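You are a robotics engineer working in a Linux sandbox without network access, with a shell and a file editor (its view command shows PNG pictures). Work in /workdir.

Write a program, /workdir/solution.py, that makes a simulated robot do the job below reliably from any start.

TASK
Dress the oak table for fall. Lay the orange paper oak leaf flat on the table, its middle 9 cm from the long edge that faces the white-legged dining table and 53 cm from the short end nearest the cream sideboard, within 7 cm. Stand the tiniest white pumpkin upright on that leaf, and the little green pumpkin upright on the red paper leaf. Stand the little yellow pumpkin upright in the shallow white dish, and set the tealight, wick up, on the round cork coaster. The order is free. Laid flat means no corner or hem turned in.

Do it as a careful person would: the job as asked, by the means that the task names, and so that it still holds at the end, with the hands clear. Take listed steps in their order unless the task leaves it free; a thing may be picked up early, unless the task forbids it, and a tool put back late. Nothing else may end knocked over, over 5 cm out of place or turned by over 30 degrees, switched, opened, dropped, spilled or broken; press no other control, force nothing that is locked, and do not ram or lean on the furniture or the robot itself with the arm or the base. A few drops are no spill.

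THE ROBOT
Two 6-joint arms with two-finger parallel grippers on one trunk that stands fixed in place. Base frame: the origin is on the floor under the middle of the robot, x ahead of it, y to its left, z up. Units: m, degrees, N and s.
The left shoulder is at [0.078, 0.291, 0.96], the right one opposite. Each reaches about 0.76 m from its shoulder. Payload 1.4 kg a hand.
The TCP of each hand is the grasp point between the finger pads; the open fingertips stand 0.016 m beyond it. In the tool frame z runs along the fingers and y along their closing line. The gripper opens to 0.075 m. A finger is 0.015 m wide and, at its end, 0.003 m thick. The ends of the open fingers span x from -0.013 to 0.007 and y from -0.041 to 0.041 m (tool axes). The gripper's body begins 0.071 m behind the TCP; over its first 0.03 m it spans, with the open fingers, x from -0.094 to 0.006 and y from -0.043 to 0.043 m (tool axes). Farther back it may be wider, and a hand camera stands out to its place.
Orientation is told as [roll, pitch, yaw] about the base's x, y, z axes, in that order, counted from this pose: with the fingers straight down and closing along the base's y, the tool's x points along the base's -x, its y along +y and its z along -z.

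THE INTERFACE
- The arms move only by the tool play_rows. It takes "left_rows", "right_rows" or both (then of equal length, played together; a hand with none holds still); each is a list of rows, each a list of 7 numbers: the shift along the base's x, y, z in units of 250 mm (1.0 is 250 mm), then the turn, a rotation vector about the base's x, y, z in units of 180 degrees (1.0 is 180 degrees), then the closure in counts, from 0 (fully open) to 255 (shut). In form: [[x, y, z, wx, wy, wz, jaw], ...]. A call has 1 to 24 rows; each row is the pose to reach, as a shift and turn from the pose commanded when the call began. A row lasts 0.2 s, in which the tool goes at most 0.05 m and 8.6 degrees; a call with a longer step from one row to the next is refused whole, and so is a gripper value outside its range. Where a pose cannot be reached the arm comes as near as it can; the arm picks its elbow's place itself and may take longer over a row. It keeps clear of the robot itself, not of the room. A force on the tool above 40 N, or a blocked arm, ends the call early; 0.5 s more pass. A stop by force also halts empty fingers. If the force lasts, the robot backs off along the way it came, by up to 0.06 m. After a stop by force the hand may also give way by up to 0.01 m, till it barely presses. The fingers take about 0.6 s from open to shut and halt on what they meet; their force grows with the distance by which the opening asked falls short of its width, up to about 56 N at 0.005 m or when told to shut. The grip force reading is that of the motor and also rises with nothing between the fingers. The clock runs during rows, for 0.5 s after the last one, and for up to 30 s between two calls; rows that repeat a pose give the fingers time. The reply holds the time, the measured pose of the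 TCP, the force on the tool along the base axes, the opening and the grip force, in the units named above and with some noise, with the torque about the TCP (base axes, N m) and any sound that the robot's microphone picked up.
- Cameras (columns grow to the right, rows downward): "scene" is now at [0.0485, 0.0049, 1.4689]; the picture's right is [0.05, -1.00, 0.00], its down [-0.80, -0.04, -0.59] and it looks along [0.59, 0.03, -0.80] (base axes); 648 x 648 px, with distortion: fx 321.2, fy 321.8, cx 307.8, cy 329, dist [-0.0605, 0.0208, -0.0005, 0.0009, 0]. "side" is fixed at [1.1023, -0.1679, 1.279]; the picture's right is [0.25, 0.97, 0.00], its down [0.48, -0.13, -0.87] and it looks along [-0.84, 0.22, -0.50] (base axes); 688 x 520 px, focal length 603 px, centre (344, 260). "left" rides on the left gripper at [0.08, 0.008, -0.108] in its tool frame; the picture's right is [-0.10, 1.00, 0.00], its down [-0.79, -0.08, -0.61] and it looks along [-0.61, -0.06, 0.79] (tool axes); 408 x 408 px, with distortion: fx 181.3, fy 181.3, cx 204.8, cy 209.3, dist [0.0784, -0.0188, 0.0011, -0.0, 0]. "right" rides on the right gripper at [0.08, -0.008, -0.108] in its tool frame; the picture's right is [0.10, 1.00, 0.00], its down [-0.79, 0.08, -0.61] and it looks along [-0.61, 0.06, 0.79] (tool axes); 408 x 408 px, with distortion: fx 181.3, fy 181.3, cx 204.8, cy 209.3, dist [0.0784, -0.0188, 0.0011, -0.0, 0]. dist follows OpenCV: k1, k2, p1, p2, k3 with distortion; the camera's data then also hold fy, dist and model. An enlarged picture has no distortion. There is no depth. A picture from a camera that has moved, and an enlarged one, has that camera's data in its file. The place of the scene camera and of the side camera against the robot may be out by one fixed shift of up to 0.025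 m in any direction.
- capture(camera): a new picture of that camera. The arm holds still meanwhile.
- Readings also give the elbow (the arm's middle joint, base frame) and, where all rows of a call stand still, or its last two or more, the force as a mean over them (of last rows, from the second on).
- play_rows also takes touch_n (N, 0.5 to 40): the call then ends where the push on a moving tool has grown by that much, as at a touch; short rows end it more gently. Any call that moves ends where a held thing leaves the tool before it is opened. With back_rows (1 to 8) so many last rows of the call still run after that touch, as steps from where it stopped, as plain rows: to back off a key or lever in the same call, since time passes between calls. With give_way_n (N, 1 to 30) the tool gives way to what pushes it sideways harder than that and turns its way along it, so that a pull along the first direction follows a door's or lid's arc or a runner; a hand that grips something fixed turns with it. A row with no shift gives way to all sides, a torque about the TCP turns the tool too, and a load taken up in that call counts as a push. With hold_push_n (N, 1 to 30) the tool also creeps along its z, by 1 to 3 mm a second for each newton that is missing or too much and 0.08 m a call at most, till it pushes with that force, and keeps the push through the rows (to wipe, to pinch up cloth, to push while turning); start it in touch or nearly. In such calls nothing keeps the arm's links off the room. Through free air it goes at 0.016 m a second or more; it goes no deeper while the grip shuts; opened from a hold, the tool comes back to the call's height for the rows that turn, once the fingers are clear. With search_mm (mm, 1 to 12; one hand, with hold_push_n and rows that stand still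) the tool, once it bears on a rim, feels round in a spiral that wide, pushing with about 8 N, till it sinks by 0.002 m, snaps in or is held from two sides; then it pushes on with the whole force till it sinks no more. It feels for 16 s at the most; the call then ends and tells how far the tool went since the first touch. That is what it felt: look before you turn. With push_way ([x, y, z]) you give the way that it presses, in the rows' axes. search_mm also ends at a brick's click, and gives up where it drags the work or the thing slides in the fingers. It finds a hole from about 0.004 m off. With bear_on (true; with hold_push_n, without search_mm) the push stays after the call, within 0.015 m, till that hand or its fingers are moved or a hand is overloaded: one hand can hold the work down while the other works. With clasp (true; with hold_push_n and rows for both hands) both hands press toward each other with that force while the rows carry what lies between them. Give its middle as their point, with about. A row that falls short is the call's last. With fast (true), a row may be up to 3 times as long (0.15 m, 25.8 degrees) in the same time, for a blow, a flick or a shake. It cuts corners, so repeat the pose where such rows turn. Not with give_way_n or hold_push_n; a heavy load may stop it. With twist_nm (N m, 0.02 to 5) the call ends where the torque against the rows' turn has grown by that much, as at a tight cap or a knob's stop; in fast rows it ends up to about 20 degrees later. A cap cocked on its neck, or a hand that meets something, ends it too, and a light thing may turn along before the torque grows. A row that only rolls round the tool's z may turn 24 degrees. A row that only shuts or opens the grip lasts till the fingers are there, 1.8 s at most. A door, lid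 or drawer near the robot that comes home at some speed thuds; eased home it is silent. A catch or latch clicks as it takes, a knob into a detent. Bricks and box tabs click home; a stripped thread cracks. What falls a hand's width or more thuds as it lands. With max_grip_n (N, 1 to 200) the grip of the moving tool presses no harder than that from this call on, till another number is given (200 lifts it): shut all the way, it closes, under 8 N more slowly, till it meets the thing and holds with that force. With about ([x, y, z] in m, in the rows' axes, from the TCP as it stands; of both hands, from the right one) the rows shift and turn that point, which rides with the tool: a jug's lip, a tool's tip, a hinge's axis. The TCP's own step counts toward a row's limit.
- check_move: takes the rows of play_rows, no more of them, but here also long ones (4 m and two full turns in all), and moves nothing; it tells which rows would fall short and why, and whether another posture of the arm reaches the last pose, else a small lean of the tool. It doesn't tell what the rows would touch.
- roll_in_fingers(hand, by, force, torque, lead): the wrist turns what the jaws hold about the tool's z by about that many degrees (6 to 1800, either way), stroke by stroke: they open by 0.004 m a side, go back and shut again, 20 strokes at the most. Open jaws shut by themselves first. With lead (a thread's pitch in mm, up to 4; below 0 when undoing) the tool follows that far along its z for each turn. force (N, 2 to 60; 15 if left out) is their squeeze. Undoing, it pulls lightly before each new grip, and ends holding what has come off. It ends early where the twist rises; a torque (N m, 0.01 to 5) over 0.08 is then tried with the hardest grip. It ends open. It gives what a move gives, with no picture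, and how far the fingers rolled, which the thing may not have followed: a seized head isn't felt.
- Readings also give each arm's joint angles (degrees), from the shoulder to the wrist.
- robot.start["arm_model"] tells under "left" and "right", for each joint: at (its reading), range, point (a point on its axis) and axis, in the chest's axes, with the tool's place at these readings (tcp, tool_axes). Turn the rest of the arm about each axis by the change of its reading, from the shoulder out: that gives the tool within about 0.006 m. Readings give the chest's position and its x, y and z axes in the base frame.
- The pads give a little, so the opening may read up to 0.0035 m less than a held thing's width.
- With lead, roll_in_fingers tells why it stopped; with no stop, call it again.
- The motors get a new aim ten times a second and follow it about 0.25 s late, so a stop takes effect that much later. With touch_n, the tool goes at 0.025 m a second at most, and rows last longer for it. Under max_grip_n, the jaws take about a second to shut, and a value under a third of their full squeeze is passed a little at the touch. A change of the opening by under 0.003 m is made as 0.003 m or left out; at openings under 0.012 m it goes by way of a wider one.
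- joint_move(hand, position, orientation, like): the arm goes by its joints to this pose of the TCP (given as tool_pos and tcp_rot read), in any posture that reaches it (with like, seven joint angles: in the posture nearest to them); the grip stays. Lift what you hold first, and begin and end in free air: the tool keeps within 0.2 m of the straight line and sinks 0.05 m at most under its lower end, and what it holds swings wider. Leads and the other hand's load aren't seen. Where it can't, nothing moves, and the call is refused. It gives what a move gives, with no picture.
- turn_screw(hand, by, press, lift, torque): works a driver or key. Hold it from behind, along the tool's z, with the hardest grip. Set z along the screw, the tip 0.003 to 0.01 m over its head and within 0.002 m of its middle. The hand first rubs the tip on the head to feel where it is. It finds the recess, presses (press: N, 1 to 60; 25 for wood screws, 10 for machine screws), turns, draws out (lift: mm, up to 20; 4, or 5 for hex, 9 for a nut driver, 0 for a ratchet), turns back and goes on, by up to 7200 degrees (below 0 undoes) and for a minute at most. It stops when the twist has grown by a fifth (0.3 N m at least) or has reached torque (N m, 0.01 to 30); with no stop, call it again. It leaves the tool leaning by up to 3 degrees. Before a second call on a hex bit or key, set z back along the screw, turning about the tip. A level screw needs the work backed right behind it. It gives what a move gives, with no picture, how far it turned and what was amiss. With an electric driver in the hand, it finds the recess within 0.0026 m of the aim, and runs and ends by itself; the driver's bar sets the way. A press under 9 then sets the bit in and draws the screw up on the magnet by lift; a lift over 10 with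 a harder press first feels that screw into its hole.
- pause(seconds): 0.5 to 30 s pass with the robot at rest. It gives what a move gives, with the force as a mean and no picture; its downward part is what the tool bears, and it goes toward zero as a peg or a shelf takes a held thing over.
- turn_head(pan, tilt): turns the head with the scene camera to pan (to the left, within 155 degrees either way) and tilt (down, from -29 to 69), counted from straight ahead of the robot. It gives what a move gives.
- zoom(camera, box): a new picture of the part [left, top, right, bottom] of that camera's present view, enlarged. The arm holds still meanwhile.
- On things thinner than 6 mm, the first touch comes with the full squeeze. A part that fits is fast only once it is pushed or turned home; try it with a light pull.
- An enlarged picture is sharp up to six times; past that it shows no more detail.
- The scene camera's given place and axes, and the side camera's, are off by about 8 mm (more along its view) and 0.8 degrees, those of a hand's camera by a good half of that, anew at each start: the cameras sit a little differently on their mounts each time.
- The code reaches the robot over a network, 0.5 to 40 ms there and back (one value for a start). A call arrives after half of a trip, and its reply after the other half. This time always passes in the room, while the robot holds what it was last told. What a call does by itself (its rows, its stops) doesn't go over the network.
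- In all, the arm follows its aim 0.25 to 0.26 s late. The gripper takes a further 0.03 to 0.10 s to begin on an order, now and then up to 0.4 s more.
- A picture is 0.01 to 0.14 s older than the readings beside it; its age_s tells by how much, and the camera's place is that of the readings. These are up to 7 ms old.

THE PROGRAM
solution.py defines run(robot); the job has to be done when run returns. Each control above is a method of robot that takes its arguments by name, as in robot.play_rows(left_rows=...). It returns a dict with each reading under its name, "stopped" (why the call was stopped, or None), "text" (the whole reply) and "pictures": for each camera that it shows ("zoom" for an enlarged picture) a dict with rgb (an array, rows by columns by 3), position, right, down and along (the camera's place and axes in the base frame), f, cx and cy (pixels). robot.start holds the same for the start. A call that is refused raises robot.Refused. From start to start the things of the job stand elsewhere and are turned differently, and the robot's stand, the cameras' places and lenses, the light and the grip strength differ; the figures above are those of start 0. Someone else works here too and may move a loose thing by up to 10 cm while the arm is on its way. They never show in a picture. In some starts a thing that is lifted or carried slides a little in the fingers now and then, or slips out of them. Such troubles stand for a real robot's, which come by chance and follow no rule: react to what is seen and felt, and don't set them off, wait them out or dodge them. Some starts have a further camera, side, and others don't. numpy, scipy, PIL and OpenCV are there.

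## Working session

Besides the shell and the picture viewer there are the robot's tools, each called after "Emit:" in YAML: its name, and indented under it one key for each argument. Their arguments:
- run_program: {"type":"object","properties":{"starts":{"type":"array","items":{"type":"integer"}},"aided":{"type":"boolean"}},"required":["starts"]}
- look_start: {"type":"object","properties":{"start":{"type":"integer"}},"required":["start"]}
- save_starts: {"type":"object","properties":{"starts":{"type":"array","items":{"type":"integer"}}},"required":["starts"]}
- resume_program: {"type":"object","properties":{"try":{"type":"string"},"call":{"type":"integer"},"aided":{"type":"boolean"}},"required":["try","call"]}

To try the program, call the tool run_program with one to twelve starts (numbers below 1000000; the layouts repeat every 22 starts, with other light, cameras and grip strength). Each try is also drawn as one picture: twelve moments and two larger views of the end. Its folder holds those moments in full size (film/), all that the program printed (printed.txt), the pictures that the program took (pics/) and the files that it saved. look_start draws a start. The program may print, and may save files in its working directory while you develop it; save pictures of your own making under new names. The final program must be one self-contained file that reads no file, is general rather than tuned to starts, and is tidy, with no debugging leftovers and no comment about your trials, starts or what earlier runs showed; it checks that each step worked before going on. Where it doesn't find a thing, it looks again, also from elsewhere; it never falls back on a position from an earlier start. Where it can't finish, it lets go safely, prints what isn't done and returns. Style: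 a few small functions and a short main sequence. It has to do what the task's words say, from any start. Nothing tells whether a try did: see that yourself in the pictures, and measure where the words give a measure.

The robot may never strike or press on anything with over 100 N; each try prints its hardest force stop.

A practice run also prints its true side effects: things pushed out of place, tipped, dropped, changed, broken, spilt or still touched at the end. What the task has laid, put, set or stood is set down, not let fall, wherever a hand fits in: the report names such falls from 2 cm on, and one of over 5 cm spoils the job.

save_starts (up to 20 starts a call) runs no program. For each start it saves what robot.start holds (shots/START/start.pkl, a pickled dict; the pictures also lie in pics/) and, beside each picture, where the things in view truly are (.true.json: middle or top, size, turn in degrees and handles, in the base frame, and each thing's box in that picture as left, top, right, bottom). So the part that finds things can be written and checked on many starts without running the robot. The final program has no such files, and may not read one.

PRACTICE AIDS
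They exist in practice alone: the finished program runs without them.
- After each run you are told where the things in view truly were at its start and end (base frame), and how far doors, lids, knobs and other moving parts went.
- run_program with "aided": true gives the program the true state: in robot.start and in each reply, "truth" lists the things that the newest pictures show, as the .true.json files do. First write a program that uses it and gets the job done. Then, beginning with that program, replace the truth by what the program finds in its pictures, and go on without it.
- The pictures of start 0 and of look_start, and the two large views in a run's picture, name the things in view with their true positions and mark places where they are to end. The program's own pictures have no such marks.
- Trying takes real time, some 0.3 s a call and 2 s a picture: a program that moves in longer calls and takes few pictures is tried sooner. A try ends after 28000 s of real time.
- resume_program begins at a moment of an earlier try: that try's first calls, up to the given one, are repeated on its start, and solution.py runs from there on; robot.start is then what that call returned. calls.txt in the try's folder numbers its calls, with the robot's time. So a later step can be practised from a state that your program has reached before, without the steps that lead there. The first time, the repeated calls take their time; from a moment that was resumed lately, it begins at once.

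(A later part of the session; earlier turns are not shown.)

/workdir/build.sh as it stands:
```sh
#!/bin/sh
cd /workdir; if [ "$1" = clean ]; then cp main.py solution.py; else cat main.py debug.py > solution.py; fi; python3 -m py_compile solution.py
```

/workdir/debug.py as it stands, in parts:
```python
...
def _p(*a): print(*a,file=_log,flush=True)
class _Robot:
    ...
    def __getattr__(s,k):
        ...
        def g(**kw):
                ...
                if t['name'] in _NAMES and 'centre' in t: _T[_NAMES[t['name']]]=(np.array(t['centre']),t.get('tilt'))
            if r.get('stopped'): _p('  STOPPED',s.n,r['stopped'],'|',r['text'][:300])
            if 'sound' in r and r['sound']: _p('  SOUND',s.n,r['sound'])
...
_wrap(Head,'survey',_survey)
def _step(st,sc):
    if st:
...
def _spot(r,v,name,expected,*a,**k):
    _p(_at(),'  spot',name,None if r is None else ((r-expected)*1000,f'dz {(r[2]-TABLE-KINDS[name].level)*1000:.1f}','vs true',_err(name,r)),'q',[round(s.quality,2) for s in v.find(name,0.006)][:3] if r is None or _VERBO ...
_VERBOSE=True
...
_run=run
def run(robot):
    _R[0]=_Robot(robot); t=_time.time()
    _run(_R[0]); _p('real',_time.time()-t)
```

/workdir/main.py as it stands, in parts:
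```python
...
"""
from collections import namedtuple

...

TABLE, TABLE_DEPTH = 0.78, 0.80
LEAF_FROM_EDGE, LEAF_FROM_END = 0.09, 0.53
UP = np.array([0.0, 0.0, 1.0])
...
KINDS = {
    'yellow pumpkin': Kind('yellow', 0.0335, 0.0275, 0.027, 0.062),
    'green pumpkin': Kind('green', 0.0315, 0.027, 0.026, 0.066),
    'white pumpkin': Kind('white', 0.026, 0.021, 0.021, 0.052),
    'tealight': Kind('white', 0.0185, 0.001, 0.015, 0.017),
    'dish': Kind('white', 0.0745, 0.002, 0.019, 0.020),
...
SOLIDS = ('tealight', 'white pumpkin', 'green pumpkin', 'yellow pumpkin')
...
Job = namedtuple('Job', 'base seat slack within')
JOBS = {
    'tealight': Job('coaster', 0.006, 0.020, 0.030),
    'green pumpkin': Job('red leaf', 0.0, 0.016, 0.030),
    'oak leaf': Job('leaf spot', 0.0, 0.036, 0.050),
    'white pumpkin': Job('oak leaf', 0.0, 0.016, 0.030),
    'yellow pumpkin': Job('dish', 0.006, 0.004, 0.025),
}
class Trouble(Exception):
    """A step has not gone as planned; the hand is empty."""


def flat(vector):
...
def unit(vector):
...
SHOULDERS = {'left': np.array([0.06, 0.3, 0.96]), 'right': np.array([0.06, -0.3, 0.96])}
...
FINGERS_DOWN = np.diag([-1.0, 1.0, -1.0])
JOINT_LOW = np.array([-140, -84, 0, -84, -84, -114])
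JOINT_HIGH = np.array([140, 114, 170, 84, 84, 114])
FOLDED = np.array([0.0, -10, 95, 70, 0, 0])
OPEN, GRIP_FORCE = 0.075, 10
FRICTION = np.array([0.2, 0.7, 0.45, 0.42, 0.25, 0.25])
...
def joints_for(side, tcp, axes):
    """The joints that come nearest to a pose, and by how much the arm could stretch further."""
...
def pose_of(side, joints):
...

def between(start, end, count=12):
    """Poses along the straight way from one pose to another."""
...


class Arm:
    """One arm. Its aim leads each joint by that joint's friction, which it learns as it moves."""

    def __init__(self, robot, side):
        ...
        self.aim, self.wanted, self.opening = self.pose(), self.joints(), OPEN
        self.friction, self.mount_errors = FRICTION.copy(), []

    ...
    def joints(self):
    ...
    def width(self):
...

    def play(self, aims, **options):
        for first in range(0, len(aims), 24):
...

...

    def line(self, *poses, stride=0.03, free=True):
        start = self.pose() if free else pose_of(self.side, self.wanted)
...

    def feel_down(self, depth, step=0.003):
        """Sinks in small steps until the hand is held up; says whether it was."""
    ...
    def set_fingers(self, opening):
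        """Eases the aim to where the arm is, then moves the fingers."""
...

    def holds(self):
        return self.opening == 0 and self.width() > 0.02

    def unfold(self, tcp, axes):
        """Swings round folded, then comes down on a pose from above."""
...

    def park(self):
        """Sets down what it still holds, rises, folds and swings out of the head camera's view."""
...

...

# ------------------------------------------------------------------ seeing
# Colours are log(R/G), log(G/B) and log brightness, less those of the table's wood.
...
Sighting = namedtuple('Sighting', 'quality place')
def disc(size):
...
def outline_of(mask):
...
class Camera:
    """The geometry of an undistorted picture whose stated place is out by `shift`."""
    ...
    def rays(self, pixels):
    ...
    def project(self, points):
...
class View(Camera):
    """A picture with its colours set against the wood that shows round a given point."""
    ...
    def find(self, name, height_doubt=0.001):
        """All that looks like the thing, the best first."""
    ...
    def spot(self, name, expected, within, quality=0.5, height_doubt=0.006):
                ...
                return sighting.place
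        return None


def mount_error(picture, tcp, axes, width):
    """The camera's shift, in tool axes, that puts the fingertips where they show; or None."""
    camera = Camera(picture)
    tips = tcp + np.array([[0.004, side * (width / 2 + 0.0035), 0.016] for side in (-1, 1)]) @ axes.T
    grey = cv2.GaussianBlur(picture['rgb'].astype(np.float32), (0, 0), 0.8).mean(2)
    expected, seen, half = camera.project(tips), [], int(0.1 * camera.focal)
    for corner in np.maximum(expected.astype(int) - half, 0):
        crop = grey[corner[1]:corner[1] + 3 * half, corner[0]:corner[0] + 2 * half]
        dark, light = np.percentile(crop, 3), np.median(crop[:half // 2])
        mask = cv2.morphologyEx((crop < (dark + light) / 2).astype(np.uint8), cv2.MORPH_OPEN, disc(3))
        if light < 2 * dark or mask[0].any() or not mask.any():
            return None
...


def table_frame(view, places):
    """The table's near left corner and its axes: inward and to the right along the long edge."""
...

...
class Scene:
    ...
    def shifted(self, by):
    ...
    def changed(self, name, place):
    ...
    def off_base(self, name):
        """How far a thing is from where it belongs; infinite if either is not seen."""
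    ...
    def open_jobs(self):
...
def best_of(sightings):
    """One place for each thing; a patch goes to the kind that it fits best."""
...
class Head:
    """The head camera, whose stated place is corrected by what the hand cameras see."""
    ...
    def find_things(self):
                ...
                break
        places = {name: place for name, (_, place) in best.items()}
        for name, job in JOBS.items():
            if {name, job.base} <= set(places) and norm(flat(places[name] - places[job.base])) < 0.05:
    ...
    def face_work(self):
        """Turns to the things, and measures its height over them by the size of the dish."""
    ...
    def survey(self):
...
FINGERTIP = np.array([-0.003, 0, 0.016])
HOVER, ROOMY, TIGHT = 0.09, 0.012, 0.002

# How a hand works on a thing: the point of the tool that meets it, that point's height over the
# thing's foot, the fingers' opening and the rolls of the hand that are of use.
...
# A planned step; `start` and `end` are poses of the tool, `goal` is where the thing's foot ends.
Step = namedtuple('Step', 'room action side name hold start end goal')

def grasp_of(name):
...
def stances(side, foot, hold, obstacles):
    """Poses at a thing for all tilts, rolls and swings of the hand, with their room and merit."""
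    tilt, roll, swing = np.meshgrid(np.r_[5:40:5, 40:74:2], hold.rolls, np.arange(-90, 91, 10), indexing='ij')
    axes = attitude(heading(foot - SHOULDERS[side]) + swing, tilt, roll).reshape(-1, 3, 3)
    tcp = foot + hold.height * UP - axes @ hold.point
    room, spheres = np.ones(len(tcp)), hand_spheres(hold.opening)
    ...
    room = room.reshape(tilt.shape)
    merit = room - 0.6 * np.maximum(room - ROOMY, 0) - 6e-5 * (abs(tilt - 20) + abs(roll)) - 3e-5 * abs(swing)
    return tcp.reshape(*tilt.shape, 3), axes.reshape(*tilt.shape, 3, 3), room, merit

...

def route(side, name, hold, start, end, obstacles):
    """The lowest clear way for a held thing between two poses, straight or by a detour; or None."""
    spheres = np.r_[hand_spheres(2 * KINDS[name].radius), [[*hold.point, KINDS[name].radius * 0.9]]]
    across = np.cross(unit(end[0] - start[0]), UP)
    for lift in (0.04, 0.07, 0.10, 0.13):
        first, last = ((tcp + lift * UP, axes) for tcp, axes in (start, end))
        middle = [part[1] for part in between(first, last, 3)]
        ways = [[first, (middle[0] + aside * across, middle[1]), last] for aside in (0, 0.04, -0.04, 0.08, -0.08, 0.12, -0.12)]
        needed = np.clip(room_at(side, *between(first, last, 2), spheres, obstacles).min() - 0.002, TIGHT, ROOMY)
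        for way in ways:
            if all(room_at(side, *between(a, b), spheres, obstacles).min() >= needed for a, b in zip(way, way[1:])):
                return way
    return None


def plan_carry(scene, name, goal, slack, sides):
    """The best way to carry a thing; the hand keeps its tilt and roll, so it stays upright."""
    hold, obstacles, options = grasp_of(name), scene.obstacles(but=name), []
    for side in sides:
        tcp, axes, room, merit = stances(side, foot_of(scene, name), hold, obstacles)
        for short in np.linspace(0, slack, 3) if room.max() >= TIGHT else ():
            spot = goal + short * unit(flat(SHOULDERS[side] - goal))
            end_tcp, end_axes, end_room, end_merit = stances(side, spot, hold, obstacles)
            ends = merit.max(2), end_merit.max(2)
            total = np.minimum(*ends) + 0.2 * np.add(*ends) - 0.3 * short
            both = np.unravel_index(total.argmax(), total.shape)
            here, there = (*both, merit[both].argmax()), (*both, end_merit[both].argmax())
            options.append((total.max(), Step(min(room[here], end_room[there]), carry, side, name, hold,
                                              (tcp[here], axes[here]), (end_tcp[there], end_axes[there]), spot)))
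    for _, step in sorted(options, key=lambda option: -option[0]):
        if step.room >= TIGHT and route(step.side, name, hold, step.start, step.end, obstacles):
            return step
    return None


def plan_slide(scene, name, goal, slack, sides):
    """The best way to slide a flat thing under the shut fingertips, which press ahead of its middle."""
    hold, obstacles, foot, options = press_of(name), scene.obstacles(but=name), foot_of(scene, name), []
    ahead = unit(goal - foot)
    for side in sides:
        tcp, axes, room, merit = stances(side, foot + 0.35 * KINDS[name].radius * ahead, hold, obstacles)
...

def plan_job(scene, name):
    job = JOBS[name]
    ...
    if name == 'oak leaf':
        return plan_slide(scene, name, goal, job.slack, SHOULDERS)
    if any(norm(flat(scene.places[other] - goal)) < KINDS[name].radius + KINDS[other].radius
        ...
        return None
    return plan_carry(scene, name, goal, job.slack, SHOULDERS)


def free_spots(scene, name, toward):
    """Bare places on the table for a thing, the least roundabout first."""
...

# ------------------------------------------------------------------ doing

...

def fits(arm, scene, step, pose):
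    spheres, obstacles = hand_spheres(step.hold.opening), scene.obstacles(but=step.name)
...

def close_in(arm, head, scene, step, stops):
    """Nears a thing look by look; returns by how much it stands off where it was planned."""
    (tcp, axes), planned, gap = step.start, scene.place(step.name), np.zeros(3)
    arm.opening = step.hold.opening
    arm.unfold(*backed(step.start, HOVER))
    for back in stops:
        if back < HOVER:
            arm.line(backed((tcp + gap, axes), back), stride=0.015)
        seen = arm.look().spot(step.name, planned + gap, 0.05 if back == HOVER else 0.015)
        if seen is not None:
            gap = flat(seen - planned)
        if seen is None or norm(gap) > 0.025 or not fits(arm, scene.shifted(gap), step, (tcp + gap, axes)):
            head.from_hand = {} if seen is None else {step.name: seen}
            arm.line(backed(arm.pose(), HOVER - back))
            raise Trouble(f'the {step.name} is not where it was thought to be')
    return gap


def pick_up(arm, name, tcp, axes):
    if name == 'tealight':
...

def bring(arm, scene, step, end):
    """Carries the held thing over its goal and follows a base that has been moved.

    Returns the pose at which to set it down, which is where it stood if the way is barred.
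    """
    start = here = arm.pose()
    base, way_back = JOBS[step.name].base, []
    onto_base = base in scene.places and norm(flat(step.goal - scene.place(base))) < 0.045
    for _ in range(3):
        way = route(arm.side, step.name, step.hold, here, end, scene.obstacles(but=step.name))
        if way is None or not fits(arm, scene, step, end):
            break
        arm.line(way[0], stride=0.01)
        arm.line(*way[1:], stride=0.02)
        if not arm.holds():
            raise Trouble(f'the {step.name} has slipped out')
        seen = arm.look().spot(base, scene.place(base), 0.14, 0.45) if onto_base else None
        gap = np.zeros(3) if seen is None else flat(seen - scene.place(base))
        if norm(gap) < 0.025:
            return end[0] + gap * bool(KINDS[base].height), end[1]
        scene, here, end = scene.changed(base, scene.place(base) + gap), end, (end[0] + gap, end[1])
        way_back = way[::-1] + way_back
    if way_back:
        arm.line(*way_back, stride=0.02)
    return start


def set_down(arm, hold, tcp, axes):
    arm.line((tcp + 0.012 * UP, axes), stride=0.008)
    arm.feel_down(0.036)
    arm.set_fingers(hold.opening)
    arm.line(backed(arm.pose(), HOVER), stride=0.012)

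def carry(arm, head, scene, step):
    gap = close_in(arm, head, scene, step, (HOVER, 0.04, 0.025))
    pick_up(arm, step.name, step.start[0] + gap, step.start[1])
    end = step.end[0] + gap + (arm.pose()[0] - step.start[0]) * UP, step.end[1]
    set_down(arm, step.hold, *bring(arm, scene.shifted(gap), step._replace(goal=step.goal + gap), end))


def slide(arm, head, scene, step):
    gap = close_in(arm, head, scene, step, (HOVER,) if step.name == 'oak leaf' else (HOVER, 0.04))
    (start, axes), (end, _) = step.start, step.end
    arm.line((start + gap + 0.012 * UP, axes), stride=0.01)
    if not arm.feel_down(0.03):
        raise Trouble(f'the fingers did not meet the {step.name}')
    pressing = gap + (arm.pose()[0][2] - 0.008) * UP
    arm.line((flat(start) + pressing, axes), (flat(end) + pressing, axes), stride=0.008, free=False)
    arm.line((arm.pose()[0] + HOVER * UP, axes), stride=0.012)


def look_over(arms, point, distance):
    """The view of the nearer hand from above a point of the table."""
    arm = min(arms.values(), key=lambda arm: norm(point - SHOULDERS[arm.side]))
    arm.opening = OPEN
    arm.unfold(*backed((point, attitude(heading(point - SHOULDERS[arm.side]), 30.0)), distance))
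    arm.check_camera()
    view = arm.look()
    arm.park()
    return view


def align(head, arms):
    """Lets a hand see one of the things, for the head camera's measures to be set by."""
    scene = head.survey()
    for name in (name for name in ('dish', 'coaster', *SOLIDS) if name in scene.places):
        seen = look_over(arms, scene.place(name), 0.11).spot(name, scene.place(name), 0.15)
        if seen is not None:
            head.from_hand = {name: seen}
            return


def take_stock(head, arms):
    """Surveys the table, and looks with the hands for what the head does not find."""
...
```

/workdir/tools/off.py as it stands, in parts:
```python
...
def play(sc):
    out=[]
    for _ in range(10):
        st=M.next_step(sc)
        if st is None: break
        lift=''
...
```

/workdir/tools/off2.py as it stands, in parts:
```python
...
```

```bash
cd /workdir && cp main.py tools/old2.py && cat > /tmp/edit.py <<'E'
import re
s=open('/workdir/main.py').read()
def rep(a,b,count=1):
    global s
    assert s.count(a)==count,(s.count(a),a[:80])
    s=s.replace(a,b)
def block(start,end,new):
    global s
    i=s.index(start); j=s.index(end,i+1) if end else len(s)
    s=s[:i]+new+s[j:]
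rep("from collections import namedtuple","from collections import Counter, namedtuple")
rep("TABLE, TABLE_DEPTH = 0.78, 0.80","TABLE = 0.78")
rep('''"""A step has not gone as planned; the hand is empty."""''','''"""A step has not gone as planned."""''')
rep("JOINT_HIGH = np.array([140, 114, 170, 84, 84, 114])","JOINT_HIGH = np.array([140, 114, 135, 84, 84, 114])")
block("def between(start","class Arm:",'''def within_reach(side, pose):
    return pose_of(side, joints_for(side, *pose)[0])


def swing_from(start, end):
    """The rotation vectors that take tool axes into other ones."""
    return Rotation.from_matrix(end @ np.swapaxes(start, -1, -2)).as_rotvec()


def between(start, end, count=12):
    """Poses along the straight way from one pose to another."""
    share = np.linspace(0, 1, count)[:, None]
    return (start[0] + share * (end[0] - start[0]),
            Rotation.from_rotvec(share * swing_from(start[1], end[1])).as_matrix() @ start[1])


def rows_needed(start, end, stride, degrees):
    return np.maximum(norm(end[0] - start[0], axis=-1) / stride,
                      np.degrees(norm(swing_from(start[1], end[1]), axis=-1)) / degrees)


''')
rep("self.friction, self.mount_errors = FRICTION.copy(), []","self.friction, self.mount = FRICTION.copy(), np.zeros(3)")
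block("    def play(self, aims","    def line(self",'''    def play(self, postures, **options):
        """Commands joint postures row by row, with rows put in where a step would be too long."""
        aims = [self.aim]
        for pose in zip(*pose_of(self.side, postures)):
            count = 2 + int(rows_needed(aims[-1], pose, 0.048, 8.3))
            aims += [*zip(*between(aims[-1], pose, count))][1:]
        jaw = round(255 * (1 - self.opening / OPEN))
        for first in range(1, len(aims), 24):
            batch = aims[first:first + 24]
            options[self.side + '_rows'] = [
                np.r_[(tcp - self.aim[0]) / 0.25, swing_from(self.aim[1], axes) / np.pi].tolist() + [jaw]
                for tcp, axes in batch]
            self.reply, self.aim = self.robot.play_rows(**options), batch[-1]
            if self.reply['stopped']:
                self.aim, self.wanted = self.pose(), self.joints()
                raise Trouble(f'the {self.side} arm {self.reply["stopped"]}')

    def follow(self, waypoints, stride=0.03, free=True):
        """Goes through joint postures, by at most `stride` a row; not `free` means near a touch."""
        corners = [self.joints() if free else self.wanted, *waypoints]
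        corners = np.clip(corners, JOINT_LOW - 3, JOINT_HIGH + 3)
        fine = np.concatenate([np.linspace(a, b, 10) for a, b in zip(corners, corners[1:])])
        rows = rows_needed(pose_of(self.side, fine[:-1]), pose_of(self.side, fine[1:]), stride, 5)
        rows = np.r_[0, rows.cumsum()]
        marks = np.linspace(0, rows[-1], int(rows[-1]) + 2)
        path = np.transpose([np.interp(marks, rows, joint) for joint in fine.T])
        ways = np.clip(np.diff(path, axis=0) / 0.06, -1, 1)
        self.wanted = path[-1]
        self.play(path[1:] + self.friction * ways)
        if free:
            if norm(self.pose()[0] - pose_of(self.side, self.wanted)[0]) > 0.025:
                raise Trouble(f'the {self.side} arm has fallen short')
            short = np.clip(self.wanted - self.joints(), -0.5, 0.5) * np.trunc(ways[-1])
            self.friction = np.clip(self.friction + 0.3 * short, FRICTION / 2, 1.6 * FRICTION)

''')
block("    def holds(self)","    def unfold(self",'''    def holds(self):
        return self.opening == 0 and self.width() > 0.02 and self.reply[self.side + '_grip_force'] > 2

''')
block("    def park(self)","# ------------------------------------------------------------------ seeing",'''    def park(self, aside=125):
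        """Lets go, setting down what it still holds; rises, folds and swings out of the head's view."""
        if self.holds():
            self.feel_down(0.15)
        if self.opening == 0:
            self.set_fingers(OPEN)
        tcp, axes = self.pose()
        high = flat(tcp) + max(TABLE + 0.17, tcp[2]) * UP
        rise = joints_for(self.side, *between((tcp, axes), (high, axes)))[0]
        aside *= np.sign(SHOULDERS[self.side][1])
        self.follow([*rise, np.r_[rise[-1, 0], FOLDED[1:]], np.r_[aside, FOLDED[1:]]])
        self.restate_aim()

    def restate_aim(self):
        """Commands the aim outright, so that the robot surely counts the next rows from it."""
        self.aim = pose_of(self.side, self.wanted)
        angles = Rotation.from_matrix(self.aim[1] @ FINGERS_DOWN).as_euler('xyz', degrees=True)
        self.reply = self.robot.joint_move(hand=self.side, position=self.aim[0].tolist(),
                                           orientation=angles.tolist())

    def picture(self, box=(0, 0, 408, 408)):
        return self.robot.zoom(camera=self.side, box=list(box))['pictures']['zoom']

    def check_camera(self):
        """Parks in stages, and measures how the camera sits on its mount by what stays dark."""
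        pictures = []
        for aside in (75, 100, 125):
            self.park(aside)
            pictures.append(self.picture((104, 150, 304, 350)))
        grey = np.max([picture['rgb'].mean(2) for picture in pictures], 0)
        self.mount = mount_error(Camera(pictures[-1]), grey, *self.pose(), self.width())

    def look(self):
        tcp, axes = self.pose()
        return View(self.picture(), axes @ self.mount, tcp)


''')
block("def mount_error(","def table_frame(",'''def mount_error(camera, grey, tcp, axes, width):
    """The camera's shift, in tool axes, that puts the fingertips where they show; none if in doubt."""
    tips = tcp + np.array([[0.004, side * (width / 2 + 0.0035), 0.016] for side in (-1, 1)]) @ axes.T
    grey = cv2.GaussianBlur(grey, (0, 0), 0.8)
    expected, seen, half = camera.project(tips), [], int(0.1 * camera.focal)
    for corner in np.maximum(expected.astype(int) - half, 0):
        crop = grey[corner[1]:corner[1] + 3 * half, corner[0]:corner[0] + 2 * half]
        dark, light = np.percentile(crop, 3), np.median(crop[:half // 2])
        mask = cv2.morphologyEx((crop < (dark + light) / 2).astype(np.uint8), cv2.MORPH_OPEN, disc(3))
        if light < 2 * dark or not mask.any():
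            return np.zeros(3)
        edge = outline_of(mask)
        seen.append(corner + edge[edge[:, 1] <= edge[:, 1].min() + 1].mean(0))
    toward_tips, ray = tips.mean(0) - camera.eye, camera.rays(np.mean(seen, 0))
    scale = norm(expected[1] - expected[0]) / norm(seen[1] - seen[0])
    error = (toward_tips - ray * scale * (toward_tips @ camera.axes[2]) / (ray @ camera.axes[2])) @ axes
    return error * (norm(error) < 0.015)


''')
rep('''        return None


def mount_error''','''        return None

    def offset(self, name, expected, within, quality=0.5):
        """How far a thing is off its expected place, or None; edge-on, a disc tells only its bearing."""
        sight = unit(expected - self.eye)
        edge_on = sight[2] > -0.44 and 'pumpkin' not in name
        seen = self.spot(name, expected, within + 0.02 * edge_on, quality)
        if seen is None:
            return None
        across = unit(np.cross(sight, UP))
        return across * (across @ (seen - expected)) if edge_on else seen - expected


def mount_error''')
rep('''        places = {name: place for name, (_, place) in best.items()}
''','''        if not best:
            raise Trouble('nothing of the job is to be seen')
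        places = {name: place for name, (_, place) in best.items()}
''')
rep("Step = namedtuple('Step', 'room action side name hold start end goal')","Step = namedtuple('Step', 'merit room action side name hold start end goal')\nCHANCE = np.random.default_rng(0)")
rep('''    """Poses at a thing for all tilts, rolls and swings of the hand, with their room and merit."""''',
'''    """Poses at a thing for all tilts, rolls and swings of the hand, with their room and merit.

    A little chance in the merit keeps a second attempt from being just like the first.
    """''')
rep('''    merit = room - 0.6 * np.maximum(room - ROOMY, 0) - 6e-5 * (abs(tilt - 20) + abs(roll)) - 3e-5 * abs(swing)
''','''    strain = 6e-5 * (abs(tilt - 20) + abs(roll)) + 3e-5 * abs(swing) + 7e-4 * CHANCE.random(tilt.shape)
    merit = room - 0.6 * np.maximum(room - ROOMY, 0) - strain
''')
block("def route(","def plan_job(",'''def route(side, name, hold, start, end, obstacles):
    """The lowest clear way for a held thing between two poses, straight or by a detour; or None."""
    spheres = np.r_[hand_spheres(2 * KINDS[name].radius), [[*hold.point, KINDS[name].radius * 0.9]]]
    across = np.cross(unit(end[0] - start[0]), UP)

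    def room(one, other, count=12):
        return room_at(side, *between(one, other, count), spheres, obstacles).min()

    for lift in (0.04, 0.07, 0.10, 0.13):
        first, last = (within_reach(side, (tcp + lift * UP, axes)) for tcp, axes in (start, end))
        tcp, axes = (part[1] for part in between(first, last, 3))
        needed = np.clip(room(first, last, 2) - 0.002, TIGHT, ROOMY)
        for aside in (0, 0.04, -0.04, 0.08, -0.08, 0.12, -0.12):
            middle = tcp + aside * across, axes
            if min(room(first, middle), room(middle, last)) >= needed:
                return [first, middle, last]
    return None


def plan_carry(scene, name, goal, slack=0):
    """The best way to carry a thing; the hand keeps its tilt and roll, so it stays upright."""
    hold, obstacles, steps = grasp_of(name), scene.obstacles(but=name), []
    for side, shoulder in SHOULDERS.items():
        tcp, axes, room, merit = stances(side, foot_of(scene, name), hold, obstacles)
        for short in np.unique([0, slack / 2, slack]) if room.max() >= TIGHT else ():
            spot = goal + short * unit(flat(shoulder - goal))
            end_tcp, end_axes, end_room, end_merit = stances(side, spot, hold, obstacles)
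            ends = merit.max(2), end_merit.max(2)
            total = np.minimum(*ends) + 0.2 * np.add(*ends) - 0.3 * short
            both = np.unravel_index(total.argmax(), total.shape)
            here, there = (*both, merit[both].argmax()), (*both, end_merit[both].argmax())
            steps.append(Step(total.max(), min(room[here], end_room[there]), carry, side, name, hold,
                              (tcp[here], axes[here]), (end_tcp[there], end_axes[there]), spot))
    return next((step for step in best_first(steps)
                 if route(step.side, name, hold, step.start, step.end, obstacles)), None)


def plan_slide(scene, name, goal, slack=0):
    """The best way to slide a flat thing under the shut fingertips, which press ahead of its middle."""
    hold, obstacles, foot, steps = press_of(name), scene.obstacles(but=name), foot_of(scene, name), []
    ahead, radius = unit(goal - foot), KINDS[name].radius
    for side in SHOULDERS:
        tcp, axes, room, merit = stances(side, foot + 0.35 * radius * ahead, hold, obstacles)
        tcp, axes, room, merit = (part[room > 0] for part in (tcp, axes, room, merit))
        for short in np.unique(np.linspace(0, slack, 4)) if len(tcp) else ():
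            way = np.linspace(0, 1, 10)[1:, None] * (goal - short * ahead - foot)
            beside = obstacles.query(foot + way[3:] + 0.004 * UP)[0].min() - radius
            rooms = [room_at(side, tcp + by, axes, hand_spheres(0), obstacles) for by in way[::2]]
            least = np.minimum(np.min([room, *rooms], 0), beside + TIGHT)
            total = least + merit - room - 0.25 * short
            best = total.argmax()
            steps.append(Step(total[best], least[best], slide, side, name, hold, (tcp[best], axes[best]),
                              (tcp[best] + way[-1], axes[best]), foot + way[-1]))
    return next(iter(best_first(steps)), None)


def best_first(steps):
    return sorted((step for step in steps if step and step.room >= TIGHT), key=lambda step: -step.merit)


''')
rep("plan_slide(scene, name, goal, job.slack, SHOULDERS)","plan_slide(scene, name, goal, job.slack)")
rep("plan_carry(scene, name, goal, job.slack, SHOULDERS)","plan_carry(scene, name, goal, job.slack)")
block("def free_spots(","# ------------------------------------------------------------------ doing",'''def free_spots(scene, name):
    """Bare places on the table for a thing; first those that are near it and easy for both arms."""
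    spots = scene.corner + np.mgrid[0.07:0.45:0.03, 0.07:0.7:0.03].reshape(2, -1).T @ scene.axes
    gaps = [norm(flat(spots - place), axis=1) - KINDS[other].radius
            for other, place in scene.places.items() if other != name]
    gaps += [scene.obstacles(but=name).query(spots)[0] - 0.02]
    from_here = norm(flat(spots - scene.place(name)), axis=1)
    reach = np.max([norm(flat(spots - shoulder), axis=1) for shoulder in SHOULDERS.values()], 0)
    free = (np.min(gaps, 0) > KINDS[name].radius + 0.025) & (from_here > 0.03)
    return spots[free][np.argsort((from_here + 2 * np.maximum(reach, 0.62))[free])]


def plan_help(scene, name, helpers):
    """A move after which a job can be done: the thing into reach, or another out of the way."""
    if np.isinf(scene.off_base(name)) or JOBS[name].base in scene.open_jobs():
        return None
    for helper in sorted(helpers, key=lambda other: other != name):
        if helper != name and not plan_job(scene.changed(helper, -UP), name):
            continue
        steps = []
        for spot in free_spots(scene, helper)[:50]:
            step = plan_carry(scene, helper, spot)
            if not step and helper == 'tealight':
                step = plan_slide(scene, helper, spot)
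            then = step and plan_job(scene.changed(helper, spot + KINDS[helper].level * UP), name)
            if then:
                steps.append(step._replace(merit=step.merit + then.merit + (step.action is carry)))
            if len(steps) == 8:
                break
        if steps:
            return best_first(steps)[0]
    return None


def next_step(scene, tries):
    """The first job with ample room, else the roomiest, else a move that makes one possible."""
    movable = [name for name in JOBS if name in scene.places and tries[name] < MOST_TRIES]
    jobs, tight = [name for name in scene.open_jobs() if name in movable], []
    for name in jobs:
        step = plan_job(scene, name)
        if step and step.room >= ROOMY:
            return step
        tight += [step] if step else []
    if tight:
        return max(tight, key=lambda step: step.room)
    helpers = [name for name in movable if name in SOLIDS]
    return next(filter(None, (plan_help(scene, name, helpers) for name in jobs)), None)


''')
rep("HOVER, ROOMY, TIGHT = 0.09, 0.012, 0.002\n","HOVER, ROOMY, TIGHT = 0.09, 0.012, 0.002\nMOST_TRIES = 8\n")
block("def fits(","def pick_up(",'''def close_in(arm, head, scene, step, stops):
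    """Nears a thing look by look; returns by how much it stands off where it was planned."""
    (tcp, axes), planned, gap = step.start, scene.place(step.name), np.zeros(3)
    arm.opening = step.hold.opening
    arm.unfold(*backed(step.start, HOVER))
    for back in stops:
        if back < HOVER:
            arm.line(backed((tcp + gap, axes), back), stride=0.015)
        change = arm.look().offset(step.name, planned + gap, 0.05 if back == HOVER else 0.015)
        if change is not None:
            gap, head.from_hand = gap + change, {step.name: planned + gap + change}
        if change is None or norm(flat(gap)) > 0.025 or joints_for(arm.side, tcp + gap, axes)[1] < -0.008:
            arm.line(backed(arm.pose(), HOVER - back))
            raise Trouble(f'the {step.name} is not where it was thought to be')
    head.from_hand = {}
    return gap


''')
block("def bring(","def set_down(",'''def bring(arm, scene, step, end):
    """Carries the held thing over its goal, and follows a dish or coaster that has been moved.

    Returns the pose at which to set it down, which is where it stood if the way is barred.
    """
    start = here = arm.pose()
    base, way_back = JOBS[step.name].base, []
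    watch = KINDS[base].height and norm(flat(step.goal - scene.places.get(base, 0))) < 0.045
    for _ in range(3):
        way = route(arm.side, step.name, step.hold, here, end, scene.obstacles(but=step.name))
        if way is None:
            break
        arm.line(way[0], stride=0.01)
        arm.line(*way[1:], stride=0.02)
        if not arm.holds():
            raise Trouble(f'the {step.name} has slipped out')
        gap = arm.look().offset(base, scene.place(base), 0.14, 0.45) if watch else None
        gap = np.zeros(3) if gap is None else flat(gap)
        here, end, way_back = end, (end[0] + gap, end[1]), way[::-1] + way_back
        if norm(gap) < 0.025:
            return end
        scene = scene.changed(base, scene.place(base) + gap)
        spheres, obstacles = hand_spheres(step.hold.opening), scene.obstacles(but=step.name)
        if room_at(arm.side, *between(end, end, 1), spheres, obstacles)[0] < 0:
            break
    if way_back:
        arm.line(*way_back, stride=0.02)
    return start


''')
block("def carry(",None,'''def carry(arm, head, scene, step):
    gap = close_in(arm, head, scene, step, (HOVER, 0.04, 0.025))
    pick_up(arm, step.name, step.start[0] + gap, step.start[1])
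    end = step.end[0] + flat(gap) + (arm.pose()[0] - step.start[0]) * UP, step.end[1]
    set_down(arm, step.hold, *bring(arm, scene.shifted(flat(gap)), step, end))


def slide(arm, head, scene, step):
    gap = close_in(arm, head, scene, step, (HOVER, 0.04) if step.name in SOLIDS else ())
    (start, axes), (end, _) = step.start, step.end
    arm.line((start + gap + 0.015 * UP, axes), stride=0.01)
    if not arm.feel_down(0.036):
        raise Trouble(f'the fingers did not meet the {step.name}')
    pressing = flat(gap) + (arm.pose()[0][2] - 0.008) * UP
    arm.line((flat(start) + pressing, axes), (flat(end) + pressing, axes), stride=0.008, free=False)
    arm.line((arm.pose()[0] + HOVER * UP, axes), stride=0.012)


def look_over(arms, scene, point, height):
    """The view of a hand from some height over a point of the table."""
    hold, poses = Hold(np.zeros(3), height, OPEN, [0]), []
    for side in arms:
        tcp, axes, _, merit = stances(side, flat(point) + TABLE * UP, hold, scene.obstacles())
        best = np.unravel_index(merit.argmax(), merit.shape)
        poses.append((merit[best] - 0.01 * norm(point - SHOULDERS[side]), arms[side], (tcp[best], axes[best])))
    merit, arm, pose = max(poses, key=lambda each: each[0])
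    if merit < -0.01:
        return None
    try:
        arm.unfold(*pose)
        return arm.look()
    finally:
        arm.park()


def align(head, arms):
    """Lets a hand see one of the things, for the head camera's measures to be set by."""
    head.face_work()
    scene = head.survey()
    for name in (name for name in ('dish', 'coaster', *SOLIDS) if name in scene.places):
        view = look_over(arms, scene, scene.place(name), 0.12)
        if view and (seen := view.spot(name, scene.place(name), 0.15)) is not None:
            head.from_hand = {name: seen}
            return


def take_stock(head, arms):
    """Surveys the table, and looks with the hands for what the head does not find."""
    scene = head.survey()
    for spot in ((0.15, 0.25), (0.12, 0.48), (0.28, 0.36)):
        missing = [name for name in KINDS if name not in scene.places]
        if missing and (view := look_over(arms, scene, scene.corner + spot @ scene.axes, 0.16)):
            known = [(Sighting(2, place), name) for name, place in scene.places.items()]
            found = best_of(known + [(each, name) for name in missing for each in view.find(name, 0.01)])
            for name in set(found) & set(missing):
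                scene = scene.changed(name, flat(found[name].place) + (TABLE + KINDS[name].level) * UP)
    return scene


def attempt(robot, action, *arguments):
    try:
        return action(*arguments)
    except (Trouble, robot.Refused) as trouble:
        print(f'Trouble: {trouble}')
        return None


def run(robot):
    head, arms = Head(robot), {side: Arm(robot, side) for side in SHOULDERS}
    for arm in arms.values():
        attempt(robot, arm.check_camera)
    attempt(robot, align, head, arms)
    tries = Counter()
    while (scene := attempt(robot, take_stock, head, arms)) and (step := next_step(scene, tries)):
        tries[step.name] += 1
        attempt(robot, step.action, arms[step.side], head, scene, step)
        attempt(robot, arms[step.side].park)
    left = scene.open_jobs() if scene else JOBS
    print(f'Not in place: {", ".join(left)}.' if left else 'The table is dressed.')
''')
open('/workdir/main.py','w').write(s)
E
python3 /tmp/edit.py && python3 - <<'E'
s=open('/workdir/debug.py').read()
s=s.replace("def _step(st,sc):","def _step(st,sc,tries):")
s=s.replace("_p('  STOPPED',s.n,r['stopped'],'|',r['text'][:300])","_p('  STOPPED',s.n,r['stopped'][:90])")
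s=s.replace("'q',[round(s.quality,2) for s in v.find(name,0.006)][:3]","'q',[round(float(s.quality),2) for s in v.find(name,0.006)][:1]")
s=s.replace("    _run(_R[0]); _p('real',_time.time()-t)","    _run(_R[0]); _p('real',_time.time()-t)\n_print=print\ndef print(*a,**k):\n    _print(*a,**k)\n    if 'file' not in k: _print('PRINT',*a,file=_log,flush=True)\n")
open('/workdir/debug.py','w').write(s)
s=open('/workdir/tools/off.py').read()
s=s.replace("    out=[]\n    for _ in range(10):\n        st=M.next_step(sc)","    out=[]\n    for _ in range(10):\n        st=M.next_step(sc,M.Counter())")
open('/workdir/tools/off.py','w').write(s)
E
./build.sh && cd tools && (python3 off2.py 0 1 2 3 4 5 6 7 8 9 10 > /tmp/o1.txt 2>&1 & python3 off2.py 11 12 13 14 15 16 17 18 19 20 21 > /tmp/o2.txt 2>&1; wait; cat /tmp/o1.txt /tmp/o2.txt | sed -E 's/ y-?[0-9]+>y-?[0-9]+//g')
```

```text
0 10s tea r r14 t48 o20 | gre l r24 t42 | oak~ r r24 t25 | whi r r24 t20 | yel l r16 t20 
1 9s tea l r24 t35 | gre l r24 t20 | oak~ r r24 t20 | whi l r24 t20 | yel l r16 t20 
2 12s tea r r13 t46 o20 | gre l r24 t35 | oak~ r r24 t25 | whi r r24 t20 | yel l r16 t20 
3 12s gre l r24 t35 | oak~ r r24 t20 | whi r r24 t25 | yel l r16 t20 | tea r r14 t46 o157 | tea l r9 t50 o10 
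4 14s gre l r24 t50 ro30 | oak~ r r24 t20 | whi r r24 t35 | yel l r16 t20 | tea r r6 t50 o20 
5 15s tea l r16 t46 | gre l r24 t25 | oak~ r r24 t20 | whi r r24 t20 | yel l r16 t25 
6 15s tea r r14 t48 | gre l r22 t35 | oak~ r r24 t20 | whi r r24 t20 | yel l r16 t15 
7 14s tea r r16 t46 | gre l r24 t35 | oak~ r r24 t20 | whi r r24 t20 | yel l r16 t20 
8 15s tea r r16 t46 | gre l r24 t35 | oak~ r r24 t20 | whi r r24 t20 | yel l r16 t20 
9 13s tea r r19 t46 o10 | gre l r21 t50 | oak~ r r24 t20 o24 | whi r r24 t20 | yel l r16 t20 
10 12s gre l r24 t20 | yel l r16 t20 | oak~ r r7 t48 o12 | whi r r24 t35 | tea~ r r10 t68 ro-90 o241 | tea l r24 t42 
11 12s tea r r24 t35 | gre l r24 t25 | oak~ r r24 t20 | whi r r24 t20 | yel l r16 t20 
12 12s gre l r24 t48 | oak~ r r24 t20 | whi l r24 t30 | yel l r16 t20 | tea l r9 t50 o10 
13 8s tea r r15 t44 | gre l r24 t25 | oak~ r r24 t20 | whi r r24 t20 | yel l r16 t25 
14 13s tea r r19 t42 | gre l r24 t25 | oak~ r r24 t20 | whi r r24 t20 | yel l r16 t20 
15 13s oak~ r r24 t20 | whi l r24 t35 | yel l r16 t25 | gre l r6 t56 ro30 | tea r r22 t40 o170 | tea l r8 t48 o10 
16 11s tea r r18 t42 | gre l r24 t35 | oak~ r r24 t20 | whi r r24 t15 | yel l r16 t25 
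17 12s tea r r24 t35 | gre l r24 t30 | oak~ r r24 t20 | whi r r24 t20 | yel l r16 t15 
18 12s tea r r14 t48 | gre l r22 t30 | oak~ r r24 t20 | whi r r24 t20 | yel l r16 t20 
19 3s tea l r24 t20 | gre l r24 t20 | oak~ l r24 t30 | whi l r24 t20 | yel l r16 t5 
20 11s oak~ r r24 t20 | whi r r24 t20 | yel l r16 t20 | gre l r7 t56 ro30 | tea r r6 t50 o20 
21 14s tea r r16 t46 | gre l r24 t30 | oak~ r r24 t20 o36 | whi r r24 t20 | yel l r16 t20 
```

```bash
cd /workdir && python3 - <<'E'
s=open('main.py').read()
s=s.replace("'tealight': Job('coaster', 0.006, 0.020, 0.030),","'tealight': Job('coaster', 0.006, 0.028, 0.034),")
s=s.replace("for short in np.unique([0, slack / 2, slack]) if room.max() >= TIGHT else ():","for short in np.arange(0, slack + 0.001, 0.007) if room.max() >= TIGHT else ():")
s=s.replace("total = np.minimum(*ends) + 0.2 * np.add(*ends) - 0.3 * short\n","total = np.minimum(*ends) + 0.2 * np.add(*ends) - 0.1 * short - 18 * short ** 2\n")
s=s.replace("Job('red leaf', 0.0, 0.016, 0.030)","Job('red leaf', 0.0, 0.021, 0.030)").replace("Job('oak leaf', 0.0, 0.016, 0.030)","Job('oak leaf', 0.0, 0.021, 0.030)").replace("Job('dish', 0.006, 0.004, 0.025)","Job('dish', 0.006, 0.007, 0.025)")
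open('main.py','w').write(s)
E
./build.sh; cd tools; python3 off2.py 0 3 4 20 | sed -E 's/ y-?[0-9]+>y-?[0-9]+//g'
```

```text
0 11s tea r r14 t48 o14 | gre l r24 t40 | oak~ r r24 t20 | whi r r24 t20 | yel l r16 t20 
3 10s gre l r24 t35 | oak~ r r24 t20 | whi r r24 t25 | yel l r16 t25 | tea r r14 t46 o172 | tea l r9 t50 o7 
4 10s gre l r24 t50 ro30 | oak~ r r24 t20 | whi r r24 t35 | yel l r16 t20 | tea r r3 t52 o14 
20 11s oak~ r r24 t20 | whi r r24 t20 | yel l r16 t20 | tea r r7 t50 o21 | gre l r7 t56 ro30 
```

Emit:
run_program:
  starts: [10,19,20,21,15]
  aided: true

```text
start 10: the program ran to its end; ended at 341 s after 169 calls; force stops 0; side effects: none; picture: runs/013_start10/film.png
truly, at the start (base frame, m): paper oak leaf middle [0.759, -0.229, 0.78], its own corners [[0.849, -0.201, 0.78], [0.698, -0.197, 0.78], [0.715, -0.276, 0.78], [0.819, -0.256, 0.78]], 100% lying open; table edge near the pumpkin candle top [0.629, -0.106, 0.78], turned -135.0 degrees; tiny white pumpkin middle [0.606, -0.025, 0.806], turned 36.0 degrees; tealight middle [0.774, -0.011, 0.788], turned -38.0 degrees; coaster top [0.679, 0.184, 0.786], turned -135.0 degrees; little green pumpkin middle [0.563, 0.16, 0.813], turned 131.0 degrees; red paper leaf middle [0.477, 0.322, 0.78], its own corners [[0.529, 0.402, 0.78], [0.411, 0.305, 0.78], [0.476, 0.257, 0.78], [0.541, 0.338, 0.78]], 100% lying open; little yellow pumpkin middle [0.335, 0.238, 0.811], turned 122.0 degrees; candle dish top [0.431, 0.106, 0.786], turned -135.0 degrees; white candle dish middle [0.431, 0.106, 0.79], turned -135.0 degrees; coaster middle [0.679, 0.184, 0.783], turned -135.0 degrees
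truly, at the end (base frame, m): paper oak leaf middle [0.759, -0.229, 0.78], its own corners [[0.849, -0.201, 0.78], [0.698, -0.197, 0.78], [0.715, -0.276, 0.78], [0.819, -0.256, 0.78]], 100% lying open; table edge near the pumpkin candle top [0.629, -0.106, 0.78], turned -135.0 degrees; tiny white pumpkin middle [0.606, -0.025, 0.806], turned 36.0 degrees; tealight middle [0.774, -0.011, 0.788], turned -38.0 degrees; coaster top [0.679, 0.184, 0.786], turned -135.0 degrees; little green pumpkin middle [0.488, 0.323, 0.813], turned 150.0 degrees; red paper leaf middle [0.477, 0.322, 0.78], its own corners [[0.529, 0.401, 0.78], [0.411, 0.304, 0.78], [0.476, 0.257, 0.78], [0.541, 0.338, 0.78]], 100% lying open; little yellow pumpkin middle [0.279, 0.228, 0.811], turned 120.0 degrees; candle dish top [0.431, 0.106, 0.786], turned -135.0 degrees
truly, parts that move: lighter gas slider slides from 0 (shut) to 12 (open) mm: 0 at the start, 0 to 0 on the way, 0 at the end
Trouble: the yellow pumpkin is not where it was thought to be
Trouble: the yellow pumpkin is not where it was thought to be
Trouble: the yellow pumpkin is not where it was thought to be
Trouble: the yellow pumpkin is not where it was thought to be
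Trouble: the yellow pumpkin is not where it was thought to be
Trouble: the yellow pumpkin is not where it was thought to be
Trouble: the yellow pumpkin is not where it was thought to be
Trouble: the yellow pumpkin is not where it was thought to be
Not in place: tealight, oak leaf, white pumpkin, yellow pumpkin.

start 19: the program ran to its end; ended at 260 s after 189 calls; force stops 0; side effects: none; picture: runs/013_start19/film.png
truly, at the start (base frame, m): paper oak leaf middle [0.617, 0.054, 0.78], its own corners [[0.708, 0.082, 0.78], [0.557, 0.086, 0.78], [0.573, 0.007, 0.78], [0.678, 0.026, 0.78]], 100% lying open; table edge near the pumpkin candle top [0.488, 0.177, 0.78], turned -135.0 degrees; tiny white pumpkin middle [0.448, 0.344, 0.806], turned 104.0 degrees; tealight middle [0.507, 0.296, 0.788], turned -57.0 degrees; coaster top [0.537, 0.467, 0.786], turned -135.0 degrees; little green pumpkin middle [0.498, 0.594, 0.813], turned -25.0 degrees; red paper leaf middle [0.336, 0.605, 0.78], its own corners [[0.388, 0.685, 0.78], [0.27, 0.588, 0.78], [0.334, 0.54, 0.78], [0.4, 0.621, 0.78]], 100% lying open; little yellow pumpkin middle [0.203, 0.523, 0.811], turned -37.0 degrees; candle dish top [0.29, 0.389, 0.786], turned -135.0 degrees; white candle dish middle [0.29, 0.389, 0.79], turned -135.0 degrees; coaster middle [0.537, 0.467, 0.783], turned -135.0 degrees
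truly, at the end (base frame, m): paper oak leaf middle [0.533, 0.138, 0.78], its own corners [[0.623, 0.166, 0.78], [0.472, 0.17, 0.78], [0.489, 0.091, 0.78], [0.593, 0.111, 0.78]], 100% lying open; table edge near the pumpkin candle top [0.488, 0.177, 0.78], turned -135.0 degrees; tiny white pumpkin middle [0.531, 0.132, 0.806], turned 79.0 degrees; tealight middle [0.537, 0.467, 0.794], turned -28.0 degrees; coaster top [0.537, 0.467, 0.786], turned -135.0 degrees; little green pumpkin middle [0.339, 0.6, 0.813], turned -9.0 degrees; red paper leaf middle [0.336, 0.605, 0.78], its own corners [[0.387, 0.684, 0.78], [0.27, 0.587, 0.78], [0.334, 0.54, 0.78], [0.399, 0.621, 0.78]], 100% lying open; little yellow pumpkin middle [0.29, 0.384, 0.817], turned -54.0 degrees; candle dish top [0.29, 0.389, 0.786], turned -135.0 degrees
truly, parts that move: lighter gas slider slides from 0 (shut) to 12 (open) mm: 0 at the start, 0 to 0 on the way, 0 at the end
The table is dressed.

start 20: the program ran to its end; ended at 488 s after 283 calls; force stops 0; side effects: none; picture: runs/013_start20/film.png
truly, at the start (base frame, m): paper oak leaf middle [0.474, -0.349, 0.78], its own corners [[0.559, -0.393, 0.78], [0.454, -0.283, 0.78], [0.41, -0.351, 0.78], [0.498, -0.411, 0.78]], 100% lying open; table edge near the pumpkin candle top [0.47, -0.17, 0.78], turned 180.0 degrees; tiny white pumpkin middle [0.488, -0.006, 0.806], turned -7.0 degrees; tealight middle [0.672, -0.108, 0.788], turned 161.0 degrees; coaster top [0.71, 0.0, 0.786], turned 180.0 degrees; little green pumpkin middle [0.752, 0.125, 0.813], turned 70.0 degrees; red paper leaf middle [0.665, 0.24, 0.78], its own corners [[0.758, 0.26, 0.78], [0.606, 0.275, 0.78], [0.618, 0.196,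 0.78], [0.722, 0.206, 0.78]], 100% lying open; little yellow pumpkin middle [0.493, 0.293, 0.811], turned 136.0 degrees; candle dish top [0.48, 0.12, 0.786], turned 180.0 degrees; white candle dish middle [0.48, 0.12, 0.79], turned 180.0 degrees
truly, at the end (base frame, m): paper oak leaf middle [0.48, -0.181, 0.78], its own corners [[0.564, -0.225, 0.78], [0.46, -0.116, 0.78], [0.416, -0.183, 0.78], [0.504, -0.243, 0.78]], 100% lying open; table edge near the pumpkin candle top [0.47, -0.17, 0.78], turned 180.0 degrees; tiny white pumpkin middle [0.481, -0.175, 0.806], turned -2.0 degrees; tealight middle [0.672, -0.108, 0.788], turned 161.0 degrees; coaster top [0.71, 0.0, 0.786], turned 180.0 degrees; little green pumpkin middle [0.676, 0.228, 0.813], turned 56.0 degrees; red paper leaf middle [0.672, 0.24, 0.78], its own corners [[0.764, 0.263, 0.78], [0.612, 0.271, 0.78], [0.627, 0.193, 0.78], [0.73, 0.209, 0.78]], 100% lying open; little yellow pumpkin middle [0.479, 0.118, 0.817], turned 114.0 degrees; candle dish top [0.48, 0.12, 0.786], turned 180.0 degrees
Trouble: the white pumpkin is not where it was thought to be
Trouble: the tealight is not where it was thought to be
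Trouble: the tealight is not where it was thought to be
Trouble: the tealight is not where it was thought to be
Trouble: the tealight is not where it was thought to be
Trouble: the tealight is not where it was thought to be
Trouble: the tealight is not where it was thought to be
Trouble: the tealight is not where it was thought to be
Trouble: the tealight is not where it was thought to be
Not in place: tealight.

start 21: the program ran to its end; ended at 271 s after 183 calls; force stops 0; side effects: none; picture: runs/013_start21/film.png
truly, at the start (base frame, m): paper oak leaf middle [0.424, -0.349, 0.78], its own corners [[0.509, -0.393, 0.78], [0.404, -0.283, 0.78], [0.36, -0.351, 0.78], [0.448, -0.411, 0.78]], 100% lying open; table edge near the pumpkin candle top [0.42, -0.17, 0.78], turned 180.0 degrees; tiny white pumpkin middle [0.444, -0.092, 0.806], turned 48.0 degrees; tealight middle [0.524, -0.199, 0.788], turned -11.0 degrees; coaster top [0.66, 0.0, 0.786], turned 180.0 degrees; little green pumpkin middle [0.605, 0.121, 0.813], turned -4.0 degrees; red paper leaf middle [0.615, 0.24, 0.78], its own corners [[0.708, 0.26, 0.78], [0.556, 0.275, 0.78], [0.568, 0.196, 0.78], [0.672, 0.206, 0.78]], 100% lying open; little yellow pumpkin middle [0.458, 0.279, 0.811], turned 85.0 degrees; candle dish top [0.43, 0.12, 0.786], turned 180.0 degrees; white candle dish middle [0.43, 0.12, 0.79], turned 180.0 degrees; coaster middle [0.66, 0.0, 0.783], turned 180.0 degrees; brown carved bookend middle [0.604, -0.378, 0.878], turned 180.0 degrees
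truly, at the end (base frame, m): paper oak leaf middle [0.421, -0.205, 0.78], its own corners [[0.506, -0.248, 0.78], [0.401, -0.14, 0.78], [0.357, -0.207, 0.78], [0.445, -0.267, 0.78]], 100% lying open; table edge near the pumpkin candle top [0.42, -0.17, 0.78], turned 180.0 degrees; tiny white pumpkin middle [0.412, -0.202, 0.806], turned 24.0 degrees; tealight middle [0.653, 0.0, 0.794], turned 33.0 degrees; coaster top [0.66, 0.0, 0.786], turned 180.0 degrees; little green pumpkin middle [0.614, 0.234, 0.813], turned 9.0 degrees; red paper leaf middle [0.616, 0.24, 0.78], its own corners [[0.709, 0.26, 0.78], [0.557, 0.275, 0.78], [0.569, 0.196, 0.78], [0.672, 0.206, 0.78]], 100% lying open; little yellow pumpkin middle [0.429, 0.122, 0.817], turned 62.0 degrees; candle dish top [0.43, 0.12, 0.786], turned 180.0 degrees
The table is dressed.

start 15: the program ran to its end; ended at 365 s after 235 calls; force stops 0; side effects: none; picture: runs/013_start15/film.png
truly, at the start (base frame, m): paper oak leaf middle [0.475, -0.299, 0.78], its own corners [[0.559, -0.343, 0.78], [0.454, -0.233, 0.78], [0.41, -0.3, 0.78], [0.498, -0.361, 0.78]], 100% lying open; table edge near the pumpkin candle top [0.47, -0.12, 0.78], turned -180.0 degrees; tiny white pumpkin middle [0.655, 0.168, 0.806], turned -59.0 degrees; tealight middle [0.661, -0.108, 0.788], turned 143.0 degrees; coaster top [0.71, 0.05, 0.786], turned -180.0 degrees; little green pumpkin middle [0.761, 0.162, 0.813], turned 138.0 degrees; red paper leaf middle [0.665, 0.29, 0.78], its own corners [[0.758, 0.31, 0.78], [0.606, 0.325, 0.78], [0.618, 0.246, 0.78], [0.722, 0.257, 0.78]], 100% lying open; little yellow pumpkin middle [0.461, 0.335, 0.811], turned -107.0 degrees; candle dish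 top [0.48, 0.17, 0.786], turned -180.0 degrees; white candle dish middle [0.48, 0.17, 0.79], turned -180.0 degrees
truly, at the end (base frame, m): paper oak leaf middle [0.477, -0.128, 0.78], its own corners [[0.561, -0.173, 0.78], [0.458, -0.063, 0.78], [0.413, -0.13, 0.78], [0.5, -0.19, 0.78]], 100% lying open; table edge near the pumpkin candle top [0.47, -0.12, 0.78], turned -180.0 degrees; tiny white pumpkin middle [0.478, -0.126, 0.806], turned -96.0 degrees; tealight middle [0.685, 0.044, 0.794], turned 143.0 degrees; coaster top [0.71, 0.051, 0.786], turned 180.0 degrees; little green pumpkin middle [0.669, 0.283, 0.813], turned 137.0 degrees; red paper leaf middle [0.672, 0.295, 0.78], its own corners [[0.766, 0.309, 0.78], [0.615, 0.332, 0.78], [0.622, 0.253, 0.78], [0.726, 0.258, 0.78]], 100% lying open; little yellow pumpkin middle [0.478, 0.164, 0.817], turned -131.0 degrees; candle dish top [0.48, 0.17, 0.786], turned -180.0 degrees
Trouble: the tealight is not where it was thought to be
Trouble: the tealight is not where it was thought to be
Trouble: the tealight is not where it was thought to be
The table is dressed.
```

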